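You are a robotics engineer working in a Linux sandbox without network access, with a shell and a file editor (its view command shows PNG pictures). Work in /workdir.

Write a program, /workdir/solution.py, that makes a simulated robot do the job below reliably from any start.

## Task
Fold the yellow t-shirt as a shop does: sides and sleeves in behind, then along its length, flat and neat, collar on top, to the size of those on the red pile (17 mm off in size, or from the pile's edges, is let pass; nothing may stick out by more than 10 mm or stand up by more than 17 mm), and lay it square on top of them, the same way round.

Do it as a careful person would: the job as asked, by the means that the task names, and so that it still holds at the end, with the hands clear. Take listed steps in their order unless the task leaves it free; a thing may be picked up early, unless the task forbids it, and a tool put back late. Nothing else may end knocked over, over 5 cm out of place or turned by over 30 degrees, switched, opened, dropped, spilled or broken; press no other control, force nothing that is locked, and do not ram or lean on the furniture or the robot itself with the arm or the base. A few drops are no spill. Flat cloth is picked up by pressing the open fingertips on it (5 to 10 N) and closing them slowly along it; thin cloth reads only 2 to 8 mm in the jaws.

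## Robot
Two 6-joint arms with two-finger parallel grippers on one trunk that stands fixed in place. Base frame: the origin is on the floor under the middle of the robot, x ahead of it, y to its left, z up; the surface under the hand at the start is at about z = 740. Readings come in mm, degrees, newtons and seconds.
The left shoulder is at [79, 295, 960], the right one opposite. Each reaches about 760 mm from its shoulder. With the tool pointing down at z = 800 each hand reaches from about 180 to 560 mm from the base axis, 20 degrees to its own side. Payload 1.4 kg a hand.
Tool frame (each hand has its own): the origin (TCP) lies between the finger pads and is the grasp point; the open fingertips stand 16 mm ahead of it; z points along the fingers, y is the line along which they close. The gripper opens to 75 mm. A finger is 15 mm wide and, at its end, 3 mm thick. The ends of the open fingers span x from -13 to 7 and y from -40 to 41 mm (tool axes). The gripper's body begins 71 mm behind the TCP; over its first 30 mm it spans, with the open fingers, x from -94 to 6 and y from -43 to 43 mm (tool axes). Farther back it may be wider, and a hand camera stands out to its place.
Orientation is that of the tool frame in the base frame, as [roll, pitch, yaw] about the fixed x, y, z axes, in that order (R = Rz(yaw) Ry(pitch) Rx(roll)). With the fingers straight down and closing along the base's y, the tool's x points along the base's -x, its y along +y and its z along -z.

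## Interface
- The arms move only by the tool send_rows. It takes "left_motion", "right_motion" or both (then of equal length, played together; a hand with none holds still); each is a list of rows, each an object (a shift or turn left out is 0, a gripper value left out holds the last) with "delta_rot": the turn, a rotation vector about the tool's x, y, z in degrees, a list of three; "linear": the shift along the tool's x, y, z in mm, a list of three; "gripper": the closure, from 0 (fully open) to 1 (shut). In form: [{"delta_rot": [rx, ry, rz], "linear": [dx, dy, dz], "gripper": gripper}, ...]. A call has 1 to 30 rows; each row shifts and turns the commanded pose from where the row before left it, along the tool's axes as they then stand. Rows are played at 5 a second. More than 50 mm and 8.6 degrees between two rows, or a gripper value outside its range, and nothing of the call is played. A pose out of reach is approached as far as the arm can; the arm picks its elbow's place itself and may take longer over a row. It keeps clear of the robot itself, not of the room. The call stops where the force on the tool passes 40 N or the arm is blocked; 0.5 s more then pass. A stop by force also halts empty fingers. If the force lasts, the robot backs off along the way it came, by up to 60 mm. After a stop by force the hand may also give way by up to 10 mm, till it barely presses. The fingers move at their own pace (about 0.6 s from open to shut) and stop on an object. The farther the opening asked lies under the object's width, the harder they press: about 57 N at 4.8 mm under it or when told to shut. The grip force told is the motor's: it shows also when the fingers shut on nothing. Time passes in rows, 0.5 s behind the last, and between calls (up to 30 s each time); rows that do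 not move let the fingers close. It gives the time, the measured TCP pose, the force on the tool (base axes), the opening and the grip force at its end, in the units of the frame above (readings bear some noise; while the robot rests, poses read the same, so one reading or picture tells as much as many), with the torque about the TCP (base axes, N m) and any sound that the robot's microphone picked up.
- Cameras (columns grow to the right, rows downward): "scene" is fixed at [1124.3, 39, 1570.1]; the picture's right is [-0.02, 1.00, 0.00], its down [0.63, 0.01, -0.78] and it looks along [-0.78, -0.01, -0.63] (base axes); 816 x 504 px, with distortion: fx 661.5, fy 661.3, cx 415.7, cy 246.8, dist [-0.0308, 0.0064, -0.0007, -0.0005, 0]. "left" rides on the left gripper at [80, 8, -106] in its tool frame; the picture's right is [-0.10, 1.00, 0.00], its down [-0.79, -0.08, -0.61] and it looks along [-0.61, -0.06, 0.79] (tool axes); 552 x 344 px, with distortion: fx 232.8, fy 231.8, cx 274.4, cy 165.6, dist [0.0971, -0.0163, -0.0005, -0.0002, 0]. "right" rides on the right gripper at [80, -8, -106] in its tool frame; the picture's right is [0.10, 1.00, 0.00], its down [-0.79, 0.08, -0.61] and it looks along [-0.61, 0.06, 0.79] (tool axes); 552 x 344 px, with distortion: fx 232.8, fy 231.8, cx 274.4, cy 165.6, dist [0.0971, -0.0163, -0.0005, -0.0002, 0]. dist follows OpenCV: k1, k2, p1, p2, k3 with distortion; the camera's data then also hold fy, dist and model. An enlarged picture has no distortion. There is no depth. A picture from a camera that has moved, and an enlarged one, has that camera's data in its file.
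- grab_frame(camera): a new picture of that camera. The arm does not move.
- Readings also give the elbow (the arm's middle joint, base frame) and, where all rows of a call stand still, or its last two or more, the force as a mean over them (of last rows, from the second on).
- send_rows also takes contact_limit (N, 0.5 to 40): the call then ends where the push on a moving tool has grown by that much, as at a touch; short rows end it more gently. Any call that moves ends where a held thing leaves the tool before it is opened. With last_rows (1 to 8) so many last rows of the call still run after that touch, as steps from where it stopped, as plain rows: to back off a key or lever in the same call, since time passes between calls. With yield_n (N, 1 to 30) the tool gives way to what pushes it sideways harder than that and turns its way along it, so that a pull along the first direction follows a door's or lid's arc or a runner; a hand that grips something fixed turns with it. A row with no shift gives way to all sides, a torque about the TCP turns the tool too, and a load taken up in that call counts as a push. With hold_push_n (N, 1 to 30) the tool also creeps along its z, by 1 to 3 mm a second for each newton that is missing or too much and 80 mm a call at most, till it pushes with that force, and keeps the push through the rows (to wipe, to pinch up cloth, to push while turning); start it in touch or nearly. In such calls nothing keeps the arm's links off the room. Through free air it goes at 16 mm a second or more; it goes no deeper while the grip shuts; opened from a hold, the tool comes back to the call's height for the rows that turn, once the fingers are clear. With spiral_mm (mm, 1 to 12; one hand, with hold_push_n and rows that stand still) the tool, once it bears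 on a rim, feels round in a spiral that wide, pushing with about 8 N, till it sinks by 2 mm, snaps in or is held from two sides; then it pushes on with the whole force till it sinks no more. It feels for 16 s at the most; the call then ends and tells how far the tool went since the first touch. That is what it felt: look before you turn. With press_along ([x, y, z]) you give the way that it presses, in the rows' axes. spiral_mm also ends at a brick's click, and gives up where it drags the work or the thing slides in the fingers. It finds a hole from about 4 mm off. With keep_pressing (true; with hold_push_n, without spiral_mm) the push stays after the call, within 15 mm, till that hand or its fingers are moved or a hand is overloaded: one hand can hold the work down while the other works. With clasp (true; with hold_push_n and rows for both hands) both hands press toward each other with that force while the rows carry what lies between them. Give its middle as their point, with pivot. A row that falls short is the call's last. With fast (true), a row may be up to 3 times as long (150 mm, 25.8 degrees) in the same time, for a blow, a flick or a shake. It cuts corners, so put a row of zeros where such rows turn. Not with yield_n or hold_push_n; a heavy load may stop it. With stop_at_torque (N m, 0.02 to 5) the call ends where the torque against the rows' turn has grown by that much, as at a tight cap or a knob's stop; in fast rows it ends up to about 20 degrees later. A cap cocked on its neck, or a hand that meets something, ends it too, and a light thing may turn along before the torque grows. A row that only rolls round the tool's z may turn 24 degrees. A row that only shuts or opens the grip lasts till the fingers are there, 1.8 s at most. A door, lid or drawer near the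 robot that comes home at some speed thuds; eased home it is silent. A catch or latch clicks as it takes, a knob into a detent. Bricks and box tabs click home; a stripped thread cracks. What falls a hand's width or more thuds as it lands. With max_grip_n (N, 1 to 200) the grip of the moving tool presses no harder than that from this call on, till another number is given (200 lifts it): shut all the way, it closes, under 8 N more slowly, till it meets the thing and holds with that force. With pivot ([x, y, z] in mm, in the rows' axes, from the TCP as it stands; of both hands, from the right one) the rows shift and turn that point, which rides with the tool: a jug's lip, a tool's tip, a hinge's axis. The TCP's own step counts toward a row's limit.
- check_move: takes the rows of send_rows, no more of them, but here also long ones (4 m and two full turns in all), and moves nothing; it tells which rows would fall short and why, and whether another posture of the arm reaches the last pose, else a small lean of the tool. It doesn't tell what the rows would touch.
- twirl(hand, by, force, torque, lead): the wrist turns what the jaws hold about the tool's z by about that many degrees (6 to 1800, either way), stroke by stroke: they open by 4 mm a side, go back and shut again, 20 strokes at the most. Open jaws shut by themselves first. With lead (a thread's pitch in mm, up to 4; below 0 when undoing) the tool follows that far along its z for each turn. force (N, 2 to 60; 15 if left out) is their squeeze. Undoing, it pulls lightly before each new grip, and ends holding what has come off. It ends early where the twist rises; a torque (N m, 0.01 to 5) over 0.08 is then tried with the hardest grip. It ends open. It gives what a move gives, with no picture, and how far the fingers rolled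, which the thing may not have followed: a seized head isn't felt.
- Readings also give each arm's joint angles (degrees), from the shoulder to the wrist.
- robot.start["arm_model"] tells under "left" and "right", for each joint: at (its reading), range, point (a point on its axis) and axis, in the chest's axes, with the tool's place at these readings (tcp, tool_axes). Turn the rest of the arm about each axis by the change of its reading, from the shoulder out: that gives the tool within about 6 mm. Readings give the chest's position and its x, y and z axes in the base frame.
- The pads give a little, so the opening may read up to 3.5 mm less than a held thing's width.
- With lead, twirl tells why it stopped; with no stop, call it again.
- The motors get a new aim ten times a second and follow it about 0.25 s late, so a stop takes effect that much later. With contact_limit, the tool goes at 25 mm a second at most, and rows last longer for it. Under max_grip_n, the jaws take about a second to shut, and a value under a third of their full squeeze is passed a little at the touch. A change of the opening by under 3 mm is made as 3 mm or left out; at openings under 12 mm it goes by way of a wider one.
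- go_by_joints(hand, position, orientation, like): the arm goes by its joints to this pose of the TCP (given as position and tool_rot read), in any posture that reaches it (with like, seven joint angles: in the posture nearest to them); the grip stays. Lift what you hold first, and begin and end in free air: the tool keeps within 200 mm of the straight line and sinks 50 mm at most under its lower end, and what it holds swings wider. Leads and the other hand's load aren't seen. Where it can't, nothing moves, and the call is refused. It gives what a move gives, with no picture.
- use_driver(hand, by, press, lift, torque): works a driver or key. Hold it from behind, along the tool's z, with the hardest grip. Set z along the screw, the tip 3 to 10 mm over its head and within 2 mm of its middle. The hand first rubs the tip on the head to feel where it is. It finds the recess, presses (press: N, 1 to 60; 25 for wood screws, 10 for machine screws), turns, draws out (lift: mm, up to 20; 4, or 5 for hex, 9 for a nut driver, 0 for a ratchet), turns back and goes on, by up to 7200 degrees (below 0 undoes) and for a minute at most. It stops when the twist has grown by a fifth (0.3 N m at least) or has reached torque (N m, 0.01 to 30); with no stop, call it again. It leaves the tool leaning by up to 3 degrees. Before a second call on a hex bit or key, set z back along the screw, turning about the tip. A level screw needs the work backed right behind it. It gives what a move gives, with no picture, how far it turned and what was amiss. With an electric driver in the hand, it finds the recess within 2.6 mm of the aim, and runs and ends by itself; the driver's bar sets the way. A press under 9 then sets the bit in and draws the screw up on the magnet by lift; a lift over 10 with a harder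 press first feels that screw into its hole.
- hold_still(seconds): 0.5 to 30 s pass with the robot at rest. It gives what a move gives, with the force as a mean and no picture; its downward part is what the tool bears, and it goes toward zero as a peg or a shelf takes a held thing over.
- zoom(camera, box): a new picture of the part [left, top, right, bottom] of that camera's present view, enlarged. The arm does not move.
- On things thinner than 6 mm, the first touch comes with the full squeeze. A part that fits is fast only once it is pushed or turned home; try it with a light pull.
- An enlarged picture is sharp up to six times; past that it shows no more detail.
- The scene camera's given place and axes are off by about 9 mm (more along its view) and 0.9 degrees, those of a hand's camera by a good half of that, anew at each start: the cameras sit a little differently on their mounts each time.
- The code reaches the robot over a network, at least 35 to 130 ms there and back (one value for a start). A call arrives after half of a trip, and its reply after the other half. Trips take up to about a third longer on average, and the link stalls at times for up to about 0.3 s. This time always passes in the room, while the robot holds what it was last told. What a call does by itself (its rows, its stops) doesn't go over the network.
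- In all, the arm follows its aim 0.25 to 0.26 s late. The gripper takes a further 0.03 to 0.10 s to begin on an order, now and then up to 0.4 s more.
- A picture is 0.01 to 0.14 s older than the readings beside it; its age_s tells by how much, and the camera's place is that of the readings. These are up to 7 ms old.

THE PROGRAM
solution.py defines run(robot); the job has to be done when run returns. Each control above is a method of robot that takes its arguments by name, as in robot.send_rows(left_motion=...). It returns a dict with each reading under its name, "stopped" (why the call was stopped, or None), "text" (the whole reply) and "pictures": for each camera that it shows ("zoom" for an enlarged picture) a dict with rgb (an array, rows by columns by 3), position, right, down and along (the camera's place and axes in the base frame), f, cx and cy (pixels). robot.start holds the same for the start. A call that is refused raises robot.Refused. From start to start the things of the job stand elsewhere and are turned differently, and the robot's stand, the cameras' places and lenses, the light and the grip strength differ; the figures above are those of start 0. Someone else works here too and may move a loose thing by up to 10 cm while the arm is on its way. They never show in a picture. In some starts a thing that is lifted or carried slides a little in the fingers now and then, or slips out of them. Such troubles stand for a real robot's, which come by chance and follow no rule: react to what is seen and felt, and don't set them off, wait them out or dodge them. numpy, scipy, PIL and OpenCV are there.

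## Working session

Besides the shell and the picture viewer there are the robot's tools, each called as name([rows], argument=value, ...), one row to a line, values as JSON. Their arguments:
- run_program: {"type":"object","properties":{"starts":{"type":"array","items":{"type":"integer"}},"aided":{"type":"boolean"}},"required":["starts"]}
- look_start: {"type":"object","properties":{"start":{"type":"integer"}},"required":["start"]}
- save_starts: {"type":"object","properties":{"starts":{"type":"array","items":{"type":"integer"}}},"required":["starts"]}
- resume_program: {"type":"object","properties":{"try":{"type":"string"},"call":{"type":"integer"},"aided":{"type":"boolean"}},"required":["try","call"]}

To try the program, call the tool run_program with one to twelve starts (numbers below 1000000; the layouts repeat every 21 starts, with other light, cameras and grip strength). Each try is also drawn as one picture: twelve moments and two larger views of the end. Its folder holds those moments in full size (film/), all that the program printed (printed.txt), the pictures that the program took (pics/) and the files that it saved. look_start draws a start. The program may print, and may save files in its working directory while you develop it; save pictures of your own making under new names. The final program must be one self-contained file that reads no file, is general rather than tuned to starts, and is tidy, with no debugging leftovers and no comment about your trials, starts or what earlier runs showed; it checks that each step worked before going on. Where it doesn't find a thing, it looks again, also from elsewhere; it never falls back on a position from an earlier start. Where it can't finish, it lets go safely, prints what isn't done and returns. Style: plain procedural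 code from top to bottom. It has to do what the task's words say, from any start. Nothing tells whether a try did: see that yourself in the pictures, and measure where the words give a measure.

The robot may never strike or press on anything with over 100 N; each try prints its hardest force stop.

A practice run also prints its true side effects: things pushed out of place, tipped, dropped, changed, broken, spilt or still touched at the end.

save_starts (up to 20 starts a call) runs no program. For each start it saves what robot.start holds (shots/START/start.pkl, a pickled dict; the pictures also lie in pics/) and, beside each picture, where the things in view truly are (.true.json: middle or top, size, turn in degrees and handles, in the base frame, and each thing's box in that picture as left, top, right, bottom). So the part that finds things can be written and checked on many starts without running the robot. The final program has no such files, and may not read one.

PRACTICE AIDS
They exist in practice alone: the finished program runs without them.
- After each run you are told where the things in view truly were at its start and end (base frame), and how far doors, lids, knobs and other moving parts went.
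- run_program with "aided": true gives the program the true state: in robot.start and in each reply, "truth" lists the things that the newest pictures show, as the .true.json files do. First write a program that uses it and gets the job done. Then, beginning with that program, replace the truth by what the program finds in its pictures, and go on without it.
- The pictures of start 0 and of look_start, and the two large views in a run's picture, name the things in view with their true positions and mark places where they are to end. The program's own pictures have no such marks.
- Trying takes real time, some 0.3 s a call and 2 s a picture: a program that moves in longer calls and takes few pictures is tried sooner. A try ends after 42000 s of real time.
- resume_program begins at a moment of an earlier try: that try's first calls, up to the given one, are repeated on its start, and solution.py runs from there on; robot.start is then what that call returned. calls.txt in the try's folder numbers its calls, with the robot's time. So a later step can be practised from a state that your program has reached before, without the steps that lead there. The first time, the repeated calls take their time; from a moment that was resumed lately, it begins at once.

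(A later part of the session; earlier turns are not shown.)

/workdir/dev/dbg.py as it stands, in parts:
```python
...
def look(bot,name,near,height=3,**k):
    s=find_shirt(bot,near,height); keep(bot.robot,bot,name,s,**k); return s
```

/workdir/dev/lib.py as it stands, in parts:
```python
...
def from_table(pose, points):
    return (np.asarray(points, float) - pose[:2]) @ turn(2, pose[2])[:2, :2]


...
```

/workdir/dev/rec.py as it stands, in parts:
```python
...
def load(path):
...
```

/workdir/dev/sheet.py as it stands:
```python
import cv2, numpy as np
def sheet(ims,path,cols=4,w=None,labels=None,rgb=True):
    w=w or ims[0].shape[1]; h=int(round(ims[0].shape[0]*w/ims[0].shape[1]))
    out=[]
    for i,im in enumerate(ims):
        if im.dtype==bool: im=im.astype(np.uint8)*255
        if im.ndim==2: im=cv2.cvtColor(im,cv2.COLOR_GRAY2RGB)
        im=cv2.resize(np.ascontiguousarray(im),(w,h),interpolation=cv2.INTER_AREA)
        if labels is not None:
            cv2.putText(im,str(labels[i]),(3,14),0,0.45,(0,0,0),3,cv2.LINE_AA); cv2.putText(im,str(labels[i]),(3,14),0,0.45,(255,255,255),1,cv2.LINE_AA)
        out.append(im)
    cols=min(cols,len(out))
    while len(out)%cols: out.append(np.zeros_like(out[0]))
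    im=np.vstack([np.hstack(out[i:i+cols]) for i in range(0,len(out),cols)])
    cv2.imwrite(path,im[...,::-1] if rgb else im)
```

View /workdir/view/a.png

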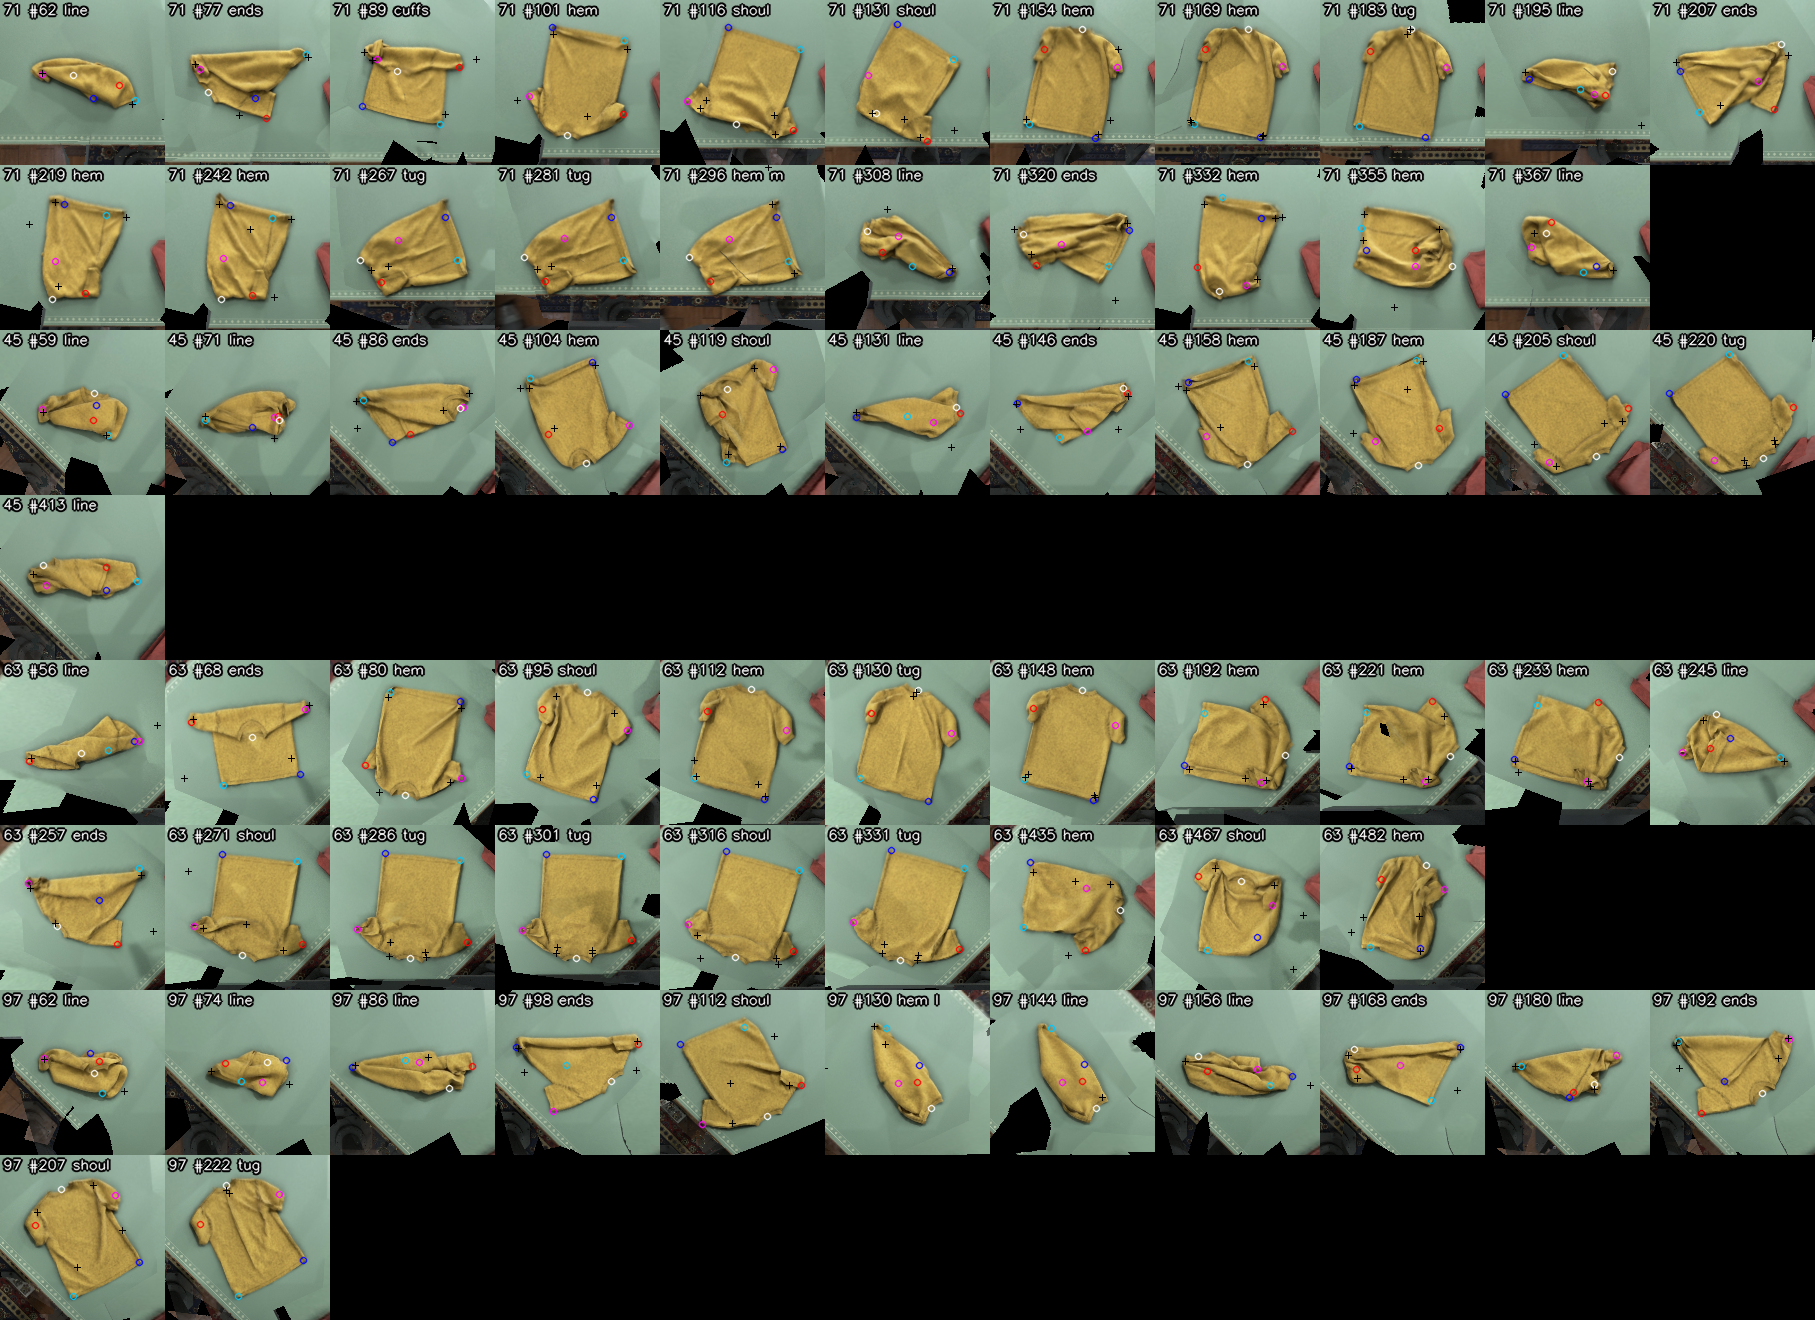

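```bash
cd /workdir/dev; cat hooks.py | head -120; grep -n "tow" -A4 /workdir/runs/032_start65/printed.txt | cut -c1-220 | head -40
```

```text
# ================= development hooks
import os, sys, time, pickle, traceback
np.set_printoptions(precision=1,suppress=True,linewidth=220)
try: START=int(os.getcwd().split('start')[-1].split('_')[0])
except Exception: START=0
DEV=SimpleNamespace(last='heap',marks=[],t0=time.time(),limit=140*60,peeks=True,spoilt=0)
FLAT=[64,71,97]
def dev_say(*a): print(*a,flush=True)
def _things(bot,name): return [t for t in (getattr(bot.robot,'truth',None) or []) if name in t['name']]
def slim(bot):
    return {k:v for k,v in vars(bot).items() if k in('errors','arms','scene_errors','table','table_z','pile','mounts','casts','fingertips')}|{'lenses':{h:{k:v for k,v in l.items() if k!='rgb'} for h,l in bot.lenses.items()}}
def dev_pile(bot): print('PILE',bot.pile.pose,bot.pile.size,[(t['centre'],t['yaw']) for t in _things(bot,'red')])
def dev_look(bot,shirt,height):
    bot.robot.note('look',what=DEV.last,bot=slim(bot),views=[{a:b for a,b in vars(v).items() if a not in('masks','rgb')} for v in shirt.views],outline=shirt.outline,truth=bot.robot.truth,marks=DEV.marks,height=height)
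    y=_things(bot,'yellow'); print(f'LOOK #{bot.robot.n} after {DEV.last} t={(time.time()-DEV.t0)/60:.0f}min area',len(shirt.points)*4,'views',len(shirt.views),{k:y[0][k] for k in('centre','top_z')} if y else None,[t['centre'] for t in _things(bot,'red')] if height>40 else '',flush=True)
    DEV.marks=[]
    if getattr(DEV,'check',None): print('   after release',edge_beyond(bot,shirt.views[1:],*DEV.check)); DEV.check=None
    if time.time()-DEV.t0>DEV.limit-(25*60 if DEV.last.split()[0] in('line','ends','cuffs') else 0): raise GiveUp('dev time limit')
def dev_neck(bot,pose):
    y=_things(bot,'yellow'); return ('neck',from_table(pose,y[0]['neck'][:2])) if y else ''
def dev_truth_face(bot,pose):
    y=_things(bot,'yellow')
    if not y: return None
    c=from_table(pose,np.array(y[0]['own_corners'])[:,:2])[:,1]; return bool(c[3]>c[2])
def dev_face(bot,pose,picture,score,limit):
    face=dev_truth_face(bot,pose); bot.robot.note('collar',picture=picture.astype('f2'),face=face,pose=pose,after=DEV.last,neck=dev_neck(bot,pose)); print('FACE truly','up' if face else 'down','score %.3f'%score,'WRONG' if face!=(score>limit) else '',dev_neck(bot,pose))
def dev_edge(bot,side,x,y):
    bins=[(a,(x>=a)&(x<a+80)) for a in range(-420,-30,80)]; print('   edge pts',side,len(x),' '.join(f'{a+40}:{np.median(y[m]):.0f}({m.sum()})' for a,m in bins if m.any()))
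def dev_line(line,side): DEV.line=line,side
def dev_trimmed(bot,move,marks,done):
    if done and move.trim:
        if move.kind=='side': move.trim(bot,marks); DEV.check=DEV.line
        print('   trimmed',{h:tip_now(bot,h)-m for h,m in marks.items()})
def dev_move(bot,move):
    DEV.last=getattr(move,'kind','slide'); slide=DEV.last=='slide'
    P={h:tip_pose(bot.arms[h],p[[0,-1 if slide else -3]]) for h,p in move.paths.items()}; DEV.marks=[p for t,_ in P.values() for p in t]
    print('MOVE',DEV.last,'strain %.1f'%move.strain,'cost %.1f'%getattr(move,'cost',0),getattr(move,'lay',getattr(move,'goal','')),*[f"{h} {t[0]}->{t[1]} jaws {bearing(T[:,:,1])} lean {np.degrees(np.arccos(-T[:,2,2]))}" for h,(t,T) in P.items()],getattr(move,'dev',''),flush=True)
    bot.robot.note('move',kind=DEV.last,paths=move.paths)
def dev_note(bot,what,move):
    i={'missed':0,'got':0,'slid':-1}.get(what,-3)
    print('  ',what,*[f"{h} {tip_now(bot,h)-tip_pose(bot.arms[h],p[i])[0]} w{bot.reply[h+'_gripper_width']}" for h,p in move.paths.items()],bot.reply['stopped'] or '',flush=True)
    if what in('missed','lost'): DEV.last+=' '+what; print(bot.reply['text'][:400])
    if what in('laid','lost','missed','slid') and DEV.peeks:
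        dev_peek(bot,np.mean([tip_now(bot,h) for h in move.paths],0),260,f'{DEV.last} {what}')
def dev_peek(bot,point,half,tag):
    lens=bot.robot.start['pictures']['scene']; v=SimpleNamespace(camera='scene',nudge=np.zeros(3),told=told_pose(lens)); W,H=816,504
    C,A=camera_pose(bot,v); c=pixels_of(lens,(point-C)@A); r=lens['f']*half/length(point-C)*np.array([1,H/W]); c=np.clip(c,r,[W,H]-r)
    try: bot.robot.zoom(camera='scene',box=np.clip(np.r_[c-r,c+r],0,[W,H,W,H]).astype(int).tolist()); bot.robot.note('peek',tag=tag)
    except Exception as e: print('peek',e)
def dev_folded(bot,shirt,pose,size):
    out=off_box(from_table(pose,shirt.outline),-size/2,size/2); print('FOLDED',pose,size,'out %.1f in %.1f'%(out.max(),out.min()),dev_neck(bot,pose)); bot.robot.note('box',pose=pose,size=size)
def dev_spoilt(bot,faults,left):
    m=max(faults.values()); print('SPOILT' if m>0 else 'DONE' if m<=-min(left,3) else 'SPOILT marginal',*[f'{k} ({v:.1f})' for k,v in faults.items() if v>-3]); DEV.spoilt+=1
def dev_heights(bot,pose,points):
    y=_things(bot,'yellow'); h=points[:,2]
    if len(h): print('HEIGHTS n',len(h),'median',np.median(h),'p99',np.percentile(h,99),'max',h.max(),'at',from_table(bot.pile.pose,points[h.argmax(),:2]),'true',y[0]['top_z']-782 if y else None)
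    DEV.last='pats'
def dev_verdict(bot,pack,pose,size,points,corners,red):
    y=_things(bot,'yellow'); r=[t for t in _things(bot,'red') if t['centre'][2]>760]
    print('VERDICT size',size-bot.pile.size,'corners',(corners-corners_of(bot.pile.size)).ravel(),'out %.1f'%off_box(from_table(pose,pack.outline),-size/2,size/2).max(),'red',red.sum())
    if y and r:
        P=np.r_[r[0]['centre'][:2],r[0]['yaw']+90.]; print('   true corners',from_table(P,np.array(y[0]['corners'])[:,:2]).ravel(),'neck',from_table(P,y[0]['neck'][:2]),'top',y[0]['top_z']-782)
if int(os.environ.get('FLAT',START in FLAT)): DRAG=0.0
_run=run
def run(robot):
    print('DRAG',DRAG)
    try: _run(Rec(robot))
    except Exception: traceback.print_exc(file=sys.stdout)
    print('END cpu',time.process_time(),'min',(time.time()-DEV.t0)/60); print(' '*3000)
337:MOVE tow strain 0.9 cost 0.0  right [518.  -86.  741.1]->[ 377.7 -340.3  795.8] jaws [85.8 82.4] lean [16.3  0. ] 
338-  #334 send_rows t=534.3 real=10/5935 L [199.4, 497.3, 1087.2] F[1.6, 1.5, 2.9] w54.1 R [519.9, -87.1, 886.4] F[-0.8, -1.3, 0.8] w54.1 
339-  #335 send_rows t=537.1 real=66/6001 L [199.3, 497.3, 1087.0] F[0.8, -0.9, 1.1] w54.1 R [516.6, -88.4, 759.9] F[0.3, -0.6, 8.7] w2.6 
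340-   missed right [-0.5 -6.8 -1.2] w2.6 
341-time_s: 537.1
--
356:LOOK #344 after tow missed t=101min area 36756 views 5 {'centre': [543.0, -2.0, 754.0], 'top_z': 795.0} 
357-FOLDED [558.5  -5.3 352.4] [211.5 184.9] out 3.9 in -14.8 ('neck', array([84.5, -1.5]))
358-try at [565.2  -6.2 352.4] handicap 0 strain 1.6 rough 1.9
359:MOVE tow strain 1.6 cost 0.0  right [516.  -80.  741.1]->[ 380.3 -330.1  795.8] jaws [82.4 84.3] lean [19.6  0. ] 
360-  #345 send_rows t=550.2 real=10/6098 L [203.2, 502.3, 1084.7] F[1.5, 0.0, 0.3] w54.1 R [517.0, -80.9, 886.9] F[3.1, 0.8, 0.1] w54.1 
361-  #346 send_rows t=553.2 real=71/6169 L [203.4, 502.1, 1084.6] F[0.5, -0.4, 1.3] w54.1 R [513.9, -82.1, 762.1] F[4.5, 2.1, 9.7] w7.6 
362-   got right [-0.9 -5.5  0.7] w7.6 
363-  #347 send_rows t=556.6 real=112/6281 L [203.4, 502.1, 1084.6] F[-0.5, 0.2, 2.0] w54.1 R [386.8, -337.7, 815.6] F[0.5, 0.6, 1.4] w4.0 
--
370:LOOK #356 after tow t=106min area 41388 views 5 {'centre': [419.0, -226.0, 789.0], 'top_z': 827.0} [[426.0, -261.0, 771.0], [425.0, -260.0, 750.0]]
371-FOLDED [ 431.5 -211.4   44. ] [234.  186.8] out 44.0 in -36.2 ('neck', array([ -0.6, -92. ]))
372-ON PILE [ 5.7 47.1] turn 45.3 size [234.  186.8] off 157.9
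373-nudge [ 43.6 -76.4] [-70. -64.] left 52.8 strain 0.3
374-MOVE nudge strain 0.3 cost 0.0  right [ 516.  -236.   783.1]->[ 509.9 -335.7  793.8] jaws [134.   85.6] lean [10. 15.] 
```

```bash
cd /workdir/dev; cat > tows.py <<'E'
import glob,re,sys
for run in sys.argv[1:]:
  for d in sorted(glob.glob(f'/workdir/runs/{run}_start*'),key=lambda d:int(d.split('start')[-1])):
    L=[l.rstrip() for l in open(d+'/printed.txt')]
    F=lambda l:[float(x) for x in re.findall(r'-?\d+\.\d*',l)]
    pre=None
    for i,l in enumerate(L):
        if l.startswith('FOLDED'): pre=F(l)
        if l.startswith('MOVE tow'):
            rest=L[i+1:i+45]; g=next((x for x in rest if x.startswith(('   got','   missed'))),''); la=next((x for x in rest if x.startswith(('   laid','   lost','   missed'))),'')
            post=next((x for x in rest if x.startswith('FOLDED')),None); on=next((x for x in rest if x.startswith(('ON PILE','MOVE'))),'')
            p=F(post) if post else [0]*6
            print(run,d.split('start')[-1].rjust(3),f'{pre[3]:.0f}x{pre[4]:.0f}+{pre[5]:.0f}',l.split()[6],'lean',re.search(r'lean \[\s*([\d.]+)',l).group(1),g.strip()[:48].ljust(48),la.split()[-1] if la else '', f'-> {p[3]:.0f}x{p[4]:.0f}+{p[5]:.0f}',on[8:40] if on.startswith('ON') else '')
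E
python3 tows.py 029 030 031 032
```

```text
029  21 220x189+25 right lean 28. got right [-5.9  6.4  0.6] w7.4                  w4.6 -> 219x196+11 [-10.9   1.4] turn 5.7 size [218
029  22 218x189+3 right lean 20. got right [3.1 6.1 1.1] w8.4                     w7.8 -> 218x190+10 [-16.2   4.2] turn 5.3 size [217
029  29 217x188+3 right lean 20. got right [-3.4  6.2  2. ] w5.0                  w4.6 -> 217x192+5 [-18.8   7.3] turn 8.7 size [217
029  32 229x187+4 right lean 40. got right [-7.3  3.2 -1.8] w5.6                  w5.0 -> 227x198+11 [-12.  -2.] turn 9.6 size [226.7
029  32 230x190+6 right lean 40. got right [-3.8  0.4 -1.9] w3.6                  w3.3 -> 229x207+15 [-4.6 -1.4] turn 8.5 size [229. 
029  36 215x196+31 right lean 28. got right [0.7 6.4 1.7] w2.9                     w2.9 -> 223x217+26 
029  39 204x182+4 right lean 28. got right [-1.3  8.   3.4] w3.2                  w3.0 -> 239x194+9 [-8.1  9.5] turn 10.6 size [239.
029  40 229x190+6 right lean 10. got right [10.6  2.   5.8] w3.4                  w3.4 -> 246x226+25 
029  41 212x184+5 right lean 10. got right [-1.3  6.6  4.1] w3.4                  w3.4 -> 232x223+10 
029  51 208x193+5 right lean 20. got right [-3.3  4.3  1.2] w5.5                  w3.1 -> 223x197+8 [-22.5  -1.7] turn 7.7 size [222
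030  23 225x185+4 right lean 16.3 got right [-3.9  0.4 -1.5] w8.4                  w4.8 -> 223x189+9 [-8.7 -5.9] turn -2.6 size [223.
030  24 232x182+21 right lean 16.3 got right [-1.9 -0.2  2.6] w7.8                  w4.8 -> 229x186+13 [-5.7 -9.9] turn 5.5 size [229.3
030  25 211x181+7 right lean 16.3 missed right [-0.6 -2.6  2.1] w4.0               w4.0 -> 210x179+6 
030  25 210x179+6 right lean 19.6 got right [-3.6 -4.7  1.6] w5.0                  w4.7 -> 210x183+6 [ 2.7 -8. ] turn 0.1 size [210.3
030  25 227x179+2 right lean 16.3 got right [-1.1 -3.   1.7] w5.0                  w4.7 -> 221x186+5 [  7.9 -22.3] turn -9.0 size [22
030  27 229x181+7 right lean 23.7 got right [-3.9 -1.9  0.7] w8.1                  w4.8 -> 223x188+6 [ -5.7 -21.3] turn -6.2 size [22
030  28 229x182+6 right lean 30.6 got right [ 0.3 -1.  -0.3] w4.6                  w4.6 -> 237x192+16 [-2.6 -3.5] turn 8.7 size [237.3
030  28 230x182+2 right lean 16.3 got right [ 3.9 -1.7  1.6] w5.8                  w5.5 -> 223x189+6 [ 3.5 -8.7] turn -7.4 size [223.
030  31 219x203+6 right lean 16.3 got right [-1.5  5.   1.8] w6.8                  w6.5 -> 218x210+4 [-3.5 -8.5] turn 1.7 size [218.4
030  31 224x195+2 right lean 23.7 got right [-5.5  0.2 -0.1] w7.1                  w6.8 -> 219x198+3 [ -3.5 -15.4] turn -5.1 size [21
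030  42 246x190+7 right lean 37. got right [-3.8 -0.3 -1.1] w7.9                  w7.7 -> 246x201+4 [-2.5  4.3] turn 9.7 size [245.6
030  42 207x191+4 right lean 37. got right [-4.6 -1.5 -1.8] w5.5                  w5.1 -> 219x205+5 [-1.9 -1.3] turn 0.4 size [219. 
030  43 230x196+4 right lean 23.7 got right [-2.  -1.2 -2.2] w6.2                  w4.0 -> 223x200+5 [-4.5 -5.9] turn 1.1 size [223.2
030  47 228x188+5 right lean 30.6 got right [-3.   1.1  1. ] w8.8                  w4.4 -> 227x197+4 [-7.4 -7.1] turn 6.0 size [227.3
030  54 230x216+10 right lean 16.3 got right [ 0.8 -0.8  1.3] w6.2                  w5.9 -> 222x245+6 
030  54 226x196+2 right lean 16.3 got right [4.4 2.  0.4] w8.5                     w7.5 -> 220x197+8 [  6.2 -12.6] turn -0.6 size [21
030  55 280x191+7 right lean 16.3 got right [ 7.  -4.4  5.4] w6.4                  w6.3 -> 249x219+12 
031  44 220x194+3 right lean 16.3 got right [-0.2  3.3  1. ] w5.8                  w5.8 -> 222x196+9 [ 9.3 -9.3] turn -2.9 size [221.
031  46 215x200+8 right lean 16.3 got right [-2.5 -2.6  1.5] w8.0                  w4.0 -> 228x212+8 [17.9 -8.9] turn -7.2 size [228.
031  48 211x192+12 right lean 16.3 got right [-3.7 -1.   1.9] w8.9                  w8.0 -> 223x203+24 [6.6 2.1] turn 1.9 size [223.3 2
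031  48 235x199+4 right lean 16.3 got right [-4.2  1.1  2. ] w5.7                  w5.5 -> 0x0+0 
031  49 218x195+5 right lean 16.3 got right [1.6 3.  1.5] w4.7                     w4.7 -> 224x206+7 [ 0.9 -4. ] turn -6.0 size [224.
031  50 239x191+18 right lean 23.7 missed right [-4.8  3.9  0.7] w4.4               w4.4 -> 239x191+16 
031  50 239x191+16 right lean 32.4 got right [-2.2  0.8  0.1] w6.5                  w6.1 -> 228x204+12 [  3.  -10.7] turn -3.9 size [22
031  53 234x198+9 right lean 37. got right [-3.5 -2.3 -2.4] w6.0                  w5.6 -> 227x219+7 [  2.9 -11.2] turn -1.9 size [22
031  57 220x180+2 right lean 30.6 got right [-3.8  5.7  0.6] w6.6                  w6.3 -> 219x189+4 [-8.6 -6.2] turn -1.3 size [219.
031  59 208x187+10 left lean 16.3 got left [ 1.2  1.7 -2.3] w7.1                   w6.6 -> 213x191+13 [  2.3 -17.9] turn -5.0 size [21
032  45 216x180+3 right lean 16.3 got right [2.4 1.3 3.1] w8.5                     w7.5 -> 217x182+6 [-8.  -2.8] turn 2.9 size [217.4
032  64 246x193+10 right lean 30.6 got right [-4.2  2.  -1. ] w7.9                  w7.2 -> 237x194+8 [-7.3  3.9] turn 7.1 size [237.2
032  65 216x188+10 right lean 16.3 missed right [-0.5 -6.8 -1.2] w2.6               w2.6 -> 212x185+4 
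032  65 212x185+4 right lean 19.6 got right [-0.9 -5.5  0.7] w7.6                  w4.0 -> 234x187+44 [ 5.7 47.1] turn 45.3 size [234.
032  68 215x188+2 right lean 23.7 got right [1.  1.4 2.2] w4.5                     w4.3 -> 248x222+33 
032  74 218x206+5 right lean 45.5 got right [-6.4 -4.4 -3.9] w8.4                  w7.6 -> 220x224+10 
032  74 210x192+3 right lean 45.5 got right [-8.1 -5.  -2. ] w8.6                  w4.0 -> 223x211+8 
032  82 213x177+4 right lean 16.3 got right [1.5 0.7 2.5] w6.1                     w4.8 -> 230x185+8 [-9.8  1.4] turn 4.6 size [230.5
032  97 224x201+3 right lean 13. missed right [ 1.4 -1.1  5.3] w54.0 stopped in r one -> 223x201+3 
032  97 223x201+3 right lean 17. got right [-1.  -1.4  3.2] w6.5                  w4.6 -> 213x202+7 [14.3 -7.7] turn -9.5 size [212.
```

```bash
cd /workdir/dev; cat show9.py; ./py show9.py 032 74:92,164,195 97:222,311,345 80:115,189 77:121,570 58:106,267 82:120,219 45:220; grep -h "MOVE tow\|MOVE length" /workdir/runs/032_start{74,97,80}/printed.txt | cut -c1-250
```

```text
"""show9.py run start:n,n ... : chosen looks, whole work area"""
from dbg import *
from show import draw
ims=[];lab=[]
for a in sys.argv[2:]:
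    s,ns=a.split(':'); ns=[int(n) for n in ns.split(',')]
    for l in looks(f'{sys.argv[1]}_start{s}'):
        if l[3]['n'] in ns:
            b=l[1]; c=np.array([400.,np.clip(l[3]['outline'][:,1].mean(),-380,380)]); im=draw(*l,900,2.3,c)
            for h in HANDS: cv2.circle(im,tuple(top_px(b.arms[h].root,c,900,2.3).tolist()),int(662/2.3),(255,255,255),1)
            ims.append(im); lab.append(f"{s} #{l[3]['n']} {l[0]}")
sheet(ims,'/workdir/view/a.png',5,labels=lab)
MOVE length strain 4.4 cost 0.0  left [592.  234.  743.7]->[390.9 304.3 768.4] jaws [10.7 14.3] lean [28. 20.] right [554.  118.  744.9]->[348.4 189.9 768.4] jaws [150.7 153. ] lean [40.  48.4] 
MOVE tow strain 3.5 cost 0.0  right [610.   30.  745.3]->[ 770.5 -169.4  796.4] jaws [141.8 141.3] lean [45.5 60. ] 
MOVE length strain 4.6 cost 0.0  left [608.  160.  743.7]->[425.7 280.8 768.4] jaws [116.5 116.5] lean [28.   0.3] right [534.   52.  745.3]->[355.  170.6 768.4] jaws [156.5 151.7] lean [44.  48.4] 
MOVE tow strain 4.5 cost 0.0  right [602.   38.  745.3]->[ 765.7 -166.4  796.4] jaws [144.9 141.6] lean [45.5 60. ] 
MOVE length strain 3.6 cost 0.0  right [ 310.  -278.   742.2]->[ 703.3 -159.   768.4] jaws [16.8 33.4] lean [15. 45.] left [ 282.  -150.   744.4]->[655.6 -37.  768.4] jaws [16.8 12.1] lean [35.  48.4] 
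MOVE tow strain 0.6 cost 0.0  right [ 322.  -486.   740.4]->[  30.4 -525.1  796.4] jaws [38.4 37.4] lean [13.  14.7] 
MOVE tow strain 0.8 cost 0.0  right [ 328.  -492.   740.4]->[  36.8 -528.9  796.4] jaws [39.1 38.8] lean [17. 15.] 
MOVE length strain 2.7 cost 0.0  right [266.  262.  744.2]->[498.  232.6 768.2] jaws [-177.2 -177.9] lean [35. 60.] left [280.  378.  743.1]->[513.4 348.4 768.2] jaws [172.8 172.2] lean [25. 20.] 
```

View /workdir/view/a.png

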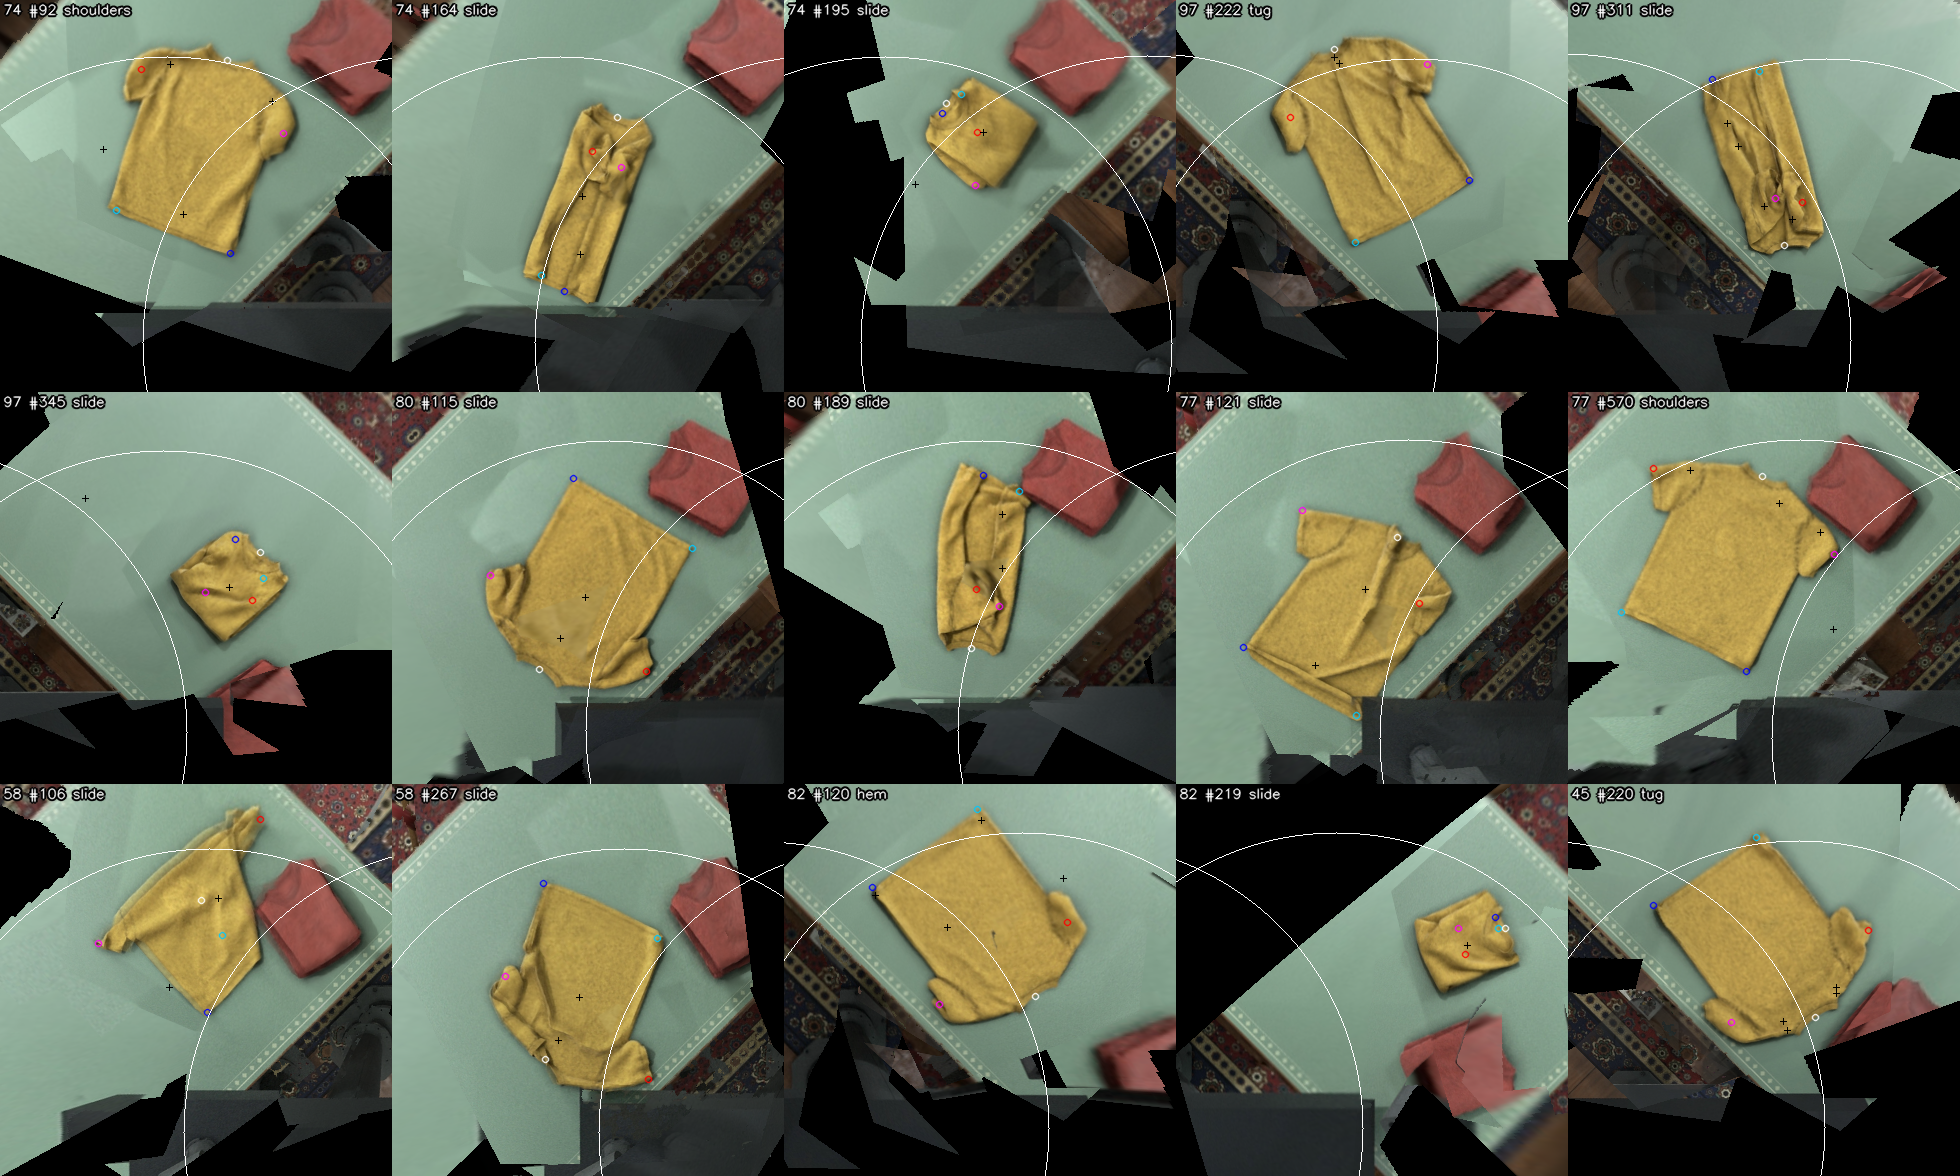

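```bash
cd /workdir/dev; cat > shear.py <<'E'
from dbg import *
import glob,os
from multiprocessing import Pool
def one(r):
    L=load('/workdir/runs/'+r); out=[]; cur=None; look=None; rows=[]
    for n,name,k,d in L:
        if name=='note:look': look=k
        if name=='note:box' and look and look.get('truth'):
            y=[t for t in look['truth'] if 'yellow' in t['name']]
            if not y or not look['marks'] and look['what']!='pats': continue
            y=y[0]; pose,size=k['pose'],k['size']; c=from_table(pose,np.array(y['own_corners'])[:,:2]); nk=from_table(pose,y['neck'][:2]); w=look['what']
            if size[0]>350:
                cur=f"strip {size[1]:.0f} cuffs y {c[2,1]:.0f},{c[3,1]:.0f} x {c[2,0]:.0f},{c[3,0]:.0f} n{nk[1]:+.0f} |"; first=True
            elif cur:
                h=c[:2].mean(0)
                if first: rows.append(cur); first=False; h0=0
                rows[-1]+=f" {w[:3]}{'!' if 'miss' in w else ''} {size[0]:.0f}x{size[1]:.0f}({nk[0]-h[0]:+.0f},{nk[1]-h[1]:+.0f})"+(f" c{c[2,1]:.0f},{c[3,1]:.0f}" if w=='length' else '')
    return [r[1:3]+' '+r.split('start')[1]+' '+x for x in rows]
runs=sorted(os.path.basename(p) for a in sys.argv[1:] for p in glob.glob(f'/workdir/runs/{a}_*'))
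with Pool(2) as p: print('\n'.join(x[:260] for x in sum(p.map(one,runs),[])))
E
./py shear.py 030 031 032
```

```text
30 23 strip 180 cuffs y -6,44 x 94,126 n+6 | len 225x185(+54,+24) c-10,33 tow 223x189(+46,+13) nud 225x192(+46,+17) pat 225x193(+46,+15)
30 24 strip 177 cuffs y 24,-69 x 87,121 n+3 | len 233x186(+37,-23) c-40,114 sli 232x182(+38,-20) tow 229x186(+34,-18) nud! 227x181(+34,-15) nud 230x189(+35,-10) nud 234x190(+37,-7) pat 235x189(+36,-8) pat 237x189(+37,-9)
30 25 strip 183 cuffs y -57,38 x 106,95 n-8 | len 217x182(-47,+41) c63,-61 sli 211x181(-47,+43) tow! 210x179(-45,+42) tow 210x183(+2,+56) pat 213x188(+2,+57) nud 213x186(-1,+59) nud 217x187(-5,+72) pat 213x188(-4,+68)
30 25 strip 173 cuffs y -3,-38 x 142,117 n+3 | len 229x177(+30,-6) c-82,73 sli 227x179(+30,-6) tow 221x186(+22,-7) nud 214x191(+19,+23) nud 211x199(+17,+42) nud 213x198(+16,+43) pat 216x201(+17,+43) nud 214x208(+19,+51) pat 218x209(+20,+50) nud 224x210(+14,+54
30 27 strip 176 cuffs y -26,2 x 88,121 n+3 | len 229x181(+45,+23) c9,40 tow 223x188(+37,+16) nud 224x186(+38,+21) pat 226x188(+37,+19)
30 28 strip 178 cuffs y -7,-47 x 96,89 n+9 | len 229x185(+34,-60) c-61,54 sli 229x182(+38,-63) tow 237x192(+51,-65) nud 240x196(+56,-55) nud 243x193(+58,-64) pat 244x192(+58,-62)
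30 28 strip 180 cuffs y 37,-11 x 109,100 n+3 | len 230x184(+32,+11) c-39,38 sli 230x181(+31,+9) tow 223x189(+33,+0) nud 224x191(+32,+21) pat 226x193(+32,+22)
30 31 strip 187 cuffs y -33,-71 x 103,87 n+10 | len 219x203(+11,+11) c22,104 tow 218x210(+26,+12) nud 218x210(+32,+19) nud 222x211(+31,+24)
30 31 strip 186 cuffs y 44,3 x 103,118 n-7 | len 224x195(+29,+14) c-64,50 tow 219x198(+22,+12) nud 223x201(+25,+21) pat 222x204(+25,+20) nud 224x206(+22,+23) pat 226x207(+22,+23)
30 42 strip 188 cuffs y 14,-68 x 93,110 n-5 | len 243x193(+64,+6) c-32,76 sli 246x190(+63,+6) tow 246x201(+63,+9) nud 238x212(+65,+1) nud! 240x210(+63,+6) nud 240x208(+61,+16) pat 243x207(+60,+15) nud 242x211(+58,+19) pat 238x207(+61,+17)
30 42 strip 178 cuffs y 26,-51 x 106,92 n-7 | len 206x191(-15,+7) c-38,87 sli 207x191(-20,+5) tow 219x205(+24,+6) pat 219x204(+24,+6) pat 219x206(+23,+10)
30 43 strip 182 cuffs y -2,-2 x 100,102 n-0 | len 230x193(+29,+3) c-10,0 sli 230x196(+27,+1) tow 223x200(+23,-8) nud 222x197(+23,-5) pat 227x199(+26,-3) nud 227x197(+25,+3)
30 47 strip 187 cuffs y 55,-72 x 125,99 n-5 | len 227x185(+33,+11) c-62,58 sli 229x187(+33,+9) tow 227x197(+32,-5) nud! 224x198(+33,-3) nud 228x195(+42,-7) nud 230x195(+39,-5) pat 231x194(+39,-5)
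30 54 strip 187 cuffs y 32,-56 x 116,56 n-6 | len 232x218(+42,-12) c-107,80 sli 231x216(+41,-13) tow 222x245(+32,-14)
30 54 strip 185 cuffs y 16,-57 x 82,96 n+9 | len 226x196(+26,+22) c9,76 tow 220x197(+25,+18) nud 219x204(+25,+31) nud 217x205(+27,+37) pat 213x210(+26,+38) pat 219x208(+26,+38)
30 55 strip 177 cuffs y 41,24 x 121,98 n-0 | len 280x186(+143,-13) c-104,-7 sli 280x191(+141,-10) tow 249x219(+116,-58)
30 55 strip 164 cuffs y 37,-21 x 122,76 n+3 | len 276x199(+110,+15) c-118,34
31 46 strip 191 cuffs y 92,-51 x 81,120 n+8 | len 211x204(+2,-8) c-84,35 sli 215x200(+2,-5) tow 228x212(-5,-9) nud 235x213(-10,+0) nud 234x211(-10,+4) nud 236x214(-14,+10) nud 238x219(-16,+12)
31 48 strip 178 cuffs y 51,35 x 111,110 n+2 | len 206x188(+4,-59) c-51,34 sli 211x192(+9,-59) tow 223x203(+40,-79) nud 230x214(+37,-85) pat 230x216(+40,-83) len 233x197(+36,-3) c-15,40 sli 235x199(+36,-2)
31 49 strip 181 cuffs y 60,40 x 56,43 n-23 | len 213x195(+11,+8) c-52,-18 sli 218x195(+11,+6) tow 224x206(+21,+12) nud 218x206(+23,+19) nud 219x203(+28,+25) pat 228x207(+34,+25)
31 50 strip 179 cuffs y -26,-14 x 97,119 n-3 | len 241x190(+63,+18) c9,3 sli 239x191(+63,+20) tow! 239x191(+62,+19) tow 228x204(+56,+9) nud 228x202(+54,+9) pat 231x206(+54,+7) pat 232x205(+53,+9)
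31 53 strip 190 cuffs y 60,-52 x 102,110 n-5 | len 233x195(+60,-3) c-58,98 sli 234x198(+56,-1) tow 227x219(+47,-17) nud 228x213(+43,-10) pat 228x213(+45,-12) pat 227x213(+45,-12) nud 227x212(+45,-10) pat 241x213(+41,-16)
31 57 strip 178 cuffs y 5,22 x 75,81 n-17 | len 220x180(+32,-2) c-16,-21 tow 219x189(+35,-21) nud 223x188(+37,-24) pat 223x195(+36,-30)
31 59 strip 181 cuffs y -36,-70 x 100,105 n+4 | len 208x185(-12,-10) c23,79 sli 208x187(-12,-9) tow 213x191(-19,+0) nud 220x199(-25,+27) nud 221x202(-25,+29) nud 217x207(-27,+32) pat 223x208(-25,+35) nud 219x207(-26,+35)
31 76 strip 173 cuffs y 60,-58 x 91,94 n-21 | len 214x181(-15,-12)
32 45 strip 172 cuffs y -24,-24 x 124,71 n-7 | len 206x179(+4,-4) c-42,23 sli 216x180(+3,-5) tow 217x182(+6,-3) nud 217x179(+13,-6) nud 225x180(+14,-8) pat 224x181(+15,-6)
32 64 strip 167 cuffs y 80,-5 x 132,115 n-7 | len 241x188(+67,-0) c-89,104 sli 246x193(+66,+3) tow 237x194(+67,-7) nud 237x205(+63,-25)
32 65 strip 174 cuffs y -31,29 x 88,92 n-1 | len 209x191(-44,-19) c-98,-0 sli 217x188(-44,-20) tow! 212x185(-4,-22) tow 234x187(-117,-84) nud 229x226(-98,-86)
32 68 strip 170 cuffs y -27,-79 x 123,109 n-7 | len 220x204(-14,-12) c-84,82 sli 223x212(-15,-11)
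32 68 strip 190 cuffs y -37,-99 x 89,121 n+48 | len 217x189(-1,-10) c18,84 sli 215x188(-1,-9) tow 248x222(-77,-70)
32 74 strip 178 cuffs y 30,-45 x 109,96 n+2 | len 212x205(+11,+7) c-6,95 sli 218x206(+11,+9) tow 220x224(+15,+4)
32 74 strip 188 cuffs y 50,-47 x 113,70 n+3 | len 205x195(-33,+10) c-82,71 sli 210x192(-28,+10) tow 223x211(+6,+30)
32 80 strip 187 cuffs y 0,57 x 60,93 n+6 | len 223x205(+20,-3) c11,77
32 82 strip 175 cuffs y 2,-51 x 103,115 n-1 | len 208x177(+15,-21) c-28,33 sli 213x177(+14,-20) tow 231x185(+14,-26) nud! 223x183(+14,-23) nud 227x184(+18,-26) nud 222x183(+19,-27) nud 223x185(+21,-28) nud 219x186(+21,-28) nud 223x191(+18,-38) pat 226x192(+17,
32 97 strip 186 cuffs y 56,-2 x 113,87 n-14 | len 220x195(+29,-6) c-62,18 sli 224x201(+28,-6) tow! 223x201(+29,-6) tow 213x202(+20,-15) nud! 214x203(+20,-14)
```

```bash
cd /workdir/dev; cat > sleeves.py <<'E'
import glob,re,sys
F=lambda l:[float(x) for x in re.findall(r'-?\d+\.\d*',l)]
for run in sys.argv[1:]:
  for d in sorted(glob.glob(f'/workdir/runs/{run}_start*'),key=lambda d:int(d.split('start')[-1])):
    hist=[]; row=None; sl=None; sh=''
    for l in open(d+'/printed.txt'):
        if l.startswith('sleeves'): sl=F(l)
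        if l.startswith('shoulders at'): sh=f'{F(l)[1]:.0f}'
        if l.startswith('MOVE'):
            k=l.split()[1]
            if k=='side' and row is None: row=f"{run[1:]} {d.split('start')[-1]} {' '.join(hist[-4:]):28s} reach {abs(sl[1]):.0f} {abs(sl[3]):.0f} |"
            if k in('line','ends','cuffs','hem','shoulders','tug'):
                if row: print(row); row=None; hist=[]
                hist.append(k[:2]+(sh if k=='shoulders' else ''))
            last=k
        if l.startswith('FOLDED') and row and last in('side','length') and row.count('x')<3: v=F(l); row+=f' {v[3]:.0f}x{v[4]:.0f}+{v[5]:.0f}'
        if l.startswith(('SPOILT','DONE')) and row: print(row,l[:38].strip()); row=None; hist=[]
    if row: print(row)
E
python3 sleeves.py 030 031 032
```

```text
30 23 sh87 he sh159 tu             reach 224 240 | 428x176+8 430x180+9 225x185+4 DONE
30 24 he sh148 tu he               reach 208 194 | 430x176+5 233x186+19 DONE
30 25 en sh105 sh159 tu            reach 228 241 | SPOILT a side is not folded in straigh
30 25 he li en he                  reach 194 198 | 430x180+3 432x183+4 217x182+5 SPOILT cloth sticks out the collar is
30 25 he sh119 he sh151            reach 215 214 | 435x172+7 229x177+2 SPOILT it is not of the pile's size it
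30 27 sh159 sh159 tu sh159         reach 233 216 | 427x179+4 229x181+7 DONE
30 28 en he sh119 he               reach 199 202 | 432x176+16 431x178+14 229x185+4 SPOILT it is not of the pile's size cl
30 28 he sh119 he sh159            reach 219 216 | 427x182+4 429x180+9 230x184+3 DONE
30 31 tu tu sh87 he                reach 226 193 | 433x186+9 219x203+6 SPOILT it is not of the pile's size cl
30 31 sh119 he sh119 he            reach 196 228 | SPOILT a side is not folded in
30 31 sh90 sh90 he sh151           reach 204 228 | 427x184+13 224x195+2 SPOILT it is not of the pile's size it
30 42 en he sh119 he               reach 202 204 | 426x181+7 243x193+5 SPOILT it is not of the pile's size it
30 42 en he sh133 he               reach 201 188 | 433x186+12 206x191+3 DONE
30 43 cu li en cu                  reach 200 222 | 432x187+4 230x193+2 DONE
30 47 li en sh119 he               reach 200 198 | 432x187+4 226x184+5 DONE
30 54 sh151 he tu he               reach 187 196 | 422x185+7 232x218+6 SPOILT the shirt is not folded to the
30 54 sh119 he tu he               reach 180 176 | 430x188+5 226x196+2 SPOILT it is not of the pile's size
30 55 li li en sh119               reach 218 223 | SPOILT a side is not folded in straigh
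30 55 sh119 he tu tu               reach 184 232 | 418x168+7 280x186+11 SPOILT the shirt is not folded to the
30 55 cu he sh119 he               reach 184 216 | SPOILT the shirt no longer lies flat
30 55 li en sh119 he               reach 196 202 | 426x166+4 276x199+21 SPOILT the shirt is not folded to the
31 44 li en sh159                  reach 215 218 | 426x172+11 211x191+2 SPOILT it is not of the pile's size
31 46 en sh83 he tu                reach 174 180 | 418x191+8 211x204+9 SPOILT the shirt is not folded to the
31 48 en li en sh159               reach 238 239 | 425x178+5 206x188+12 SPOILT it is not of the pile's size it
31 48 en he sh159 tu               reach 226 229 | 426x180+9 233x197+4
31 49 cu he sh137 tu               reach 192 229 | 424x181+12 213x195+5 SPOILT it is not of the pile's size
31 50 li en sh159                  reach 231 184 | 425x179+5 241x190+17 SPOILT it is not of the pile's size cl
31 53 li en sh119                  reach 187 190 | 433x177+11 233x195+10 SPOILT it is not of the pile's size it
31 57 li en sh72 he                reach 201 232 | 433x172+7 220x180+2 DONE
31 59 sh119 he sh119 tu            reach 215 175 | 435x180+10 208x185+11
31 61 en he sh159 tu               reach 238 207 | SPOILT a side is not folded in straigh
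31 61 sh119 he tu tu               reach 176 179 | SPOILT a side is not folded in straigh
31 76 he sh119 he tu               reach 187 169 | 432x181+3 214x181+10 SPOILT the sides are not folded in to
32 45 he he sh157 tu               reach 232 204 | 431x170+9 206x179+4 SPOILT marginal it is not of the pile'
32 63 sh118 he tu he               reach 204 208 | SPOILT the shirt no longer lies flat (
32 63 tu tu sh159 tu               reach 227 234 | 423x177+7 SPOILT the sides are not folded in to
32 64 he sh108 he sh158            reach 175 208 | 425x169+12 241x188+12 SPOILT the shirt is not folded to the
32 65 he sh114 he sh159            reach 180 244 | SPOILT the shirt no longer lies flat (
32 65 li en he sh161               reach 221 239 | 425x169+5 209x190+7 SPOILT the shirt is not folded to the
32 68 li en sh122 he               reach 201 197 | 429x170+7 220x204+10 SPOILT the shirt is not folded to the
32 68 li en sh144 he               reach 204 186 | 429x189+24 430x187+22 217x189+4 SPOILT the shirt is not folded to the
32 74 li en sh121                  reach 211 193 | 430x177+3 212x205+4 SPOILT the shirt is not folded to the
32 74 sh97 tu tu he                reach 196 195 | 426x183+6 205x195+2 SPOILT the shirt is not folded to the
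32 77 li en he sh161               reach 245 225 |
32 80 li en he sh120               reach 217 219 | 426x182+7 223x205+11 SPOILT the shirt is not folded to the
32 82 li en sh145 he               reach 196 203 | 430x178+6 208x177+5 SPOILT cloth stands up (29.0)
32 97 li en sh121 tu               reach 187 204 | 427x188+8 220x195+4
```

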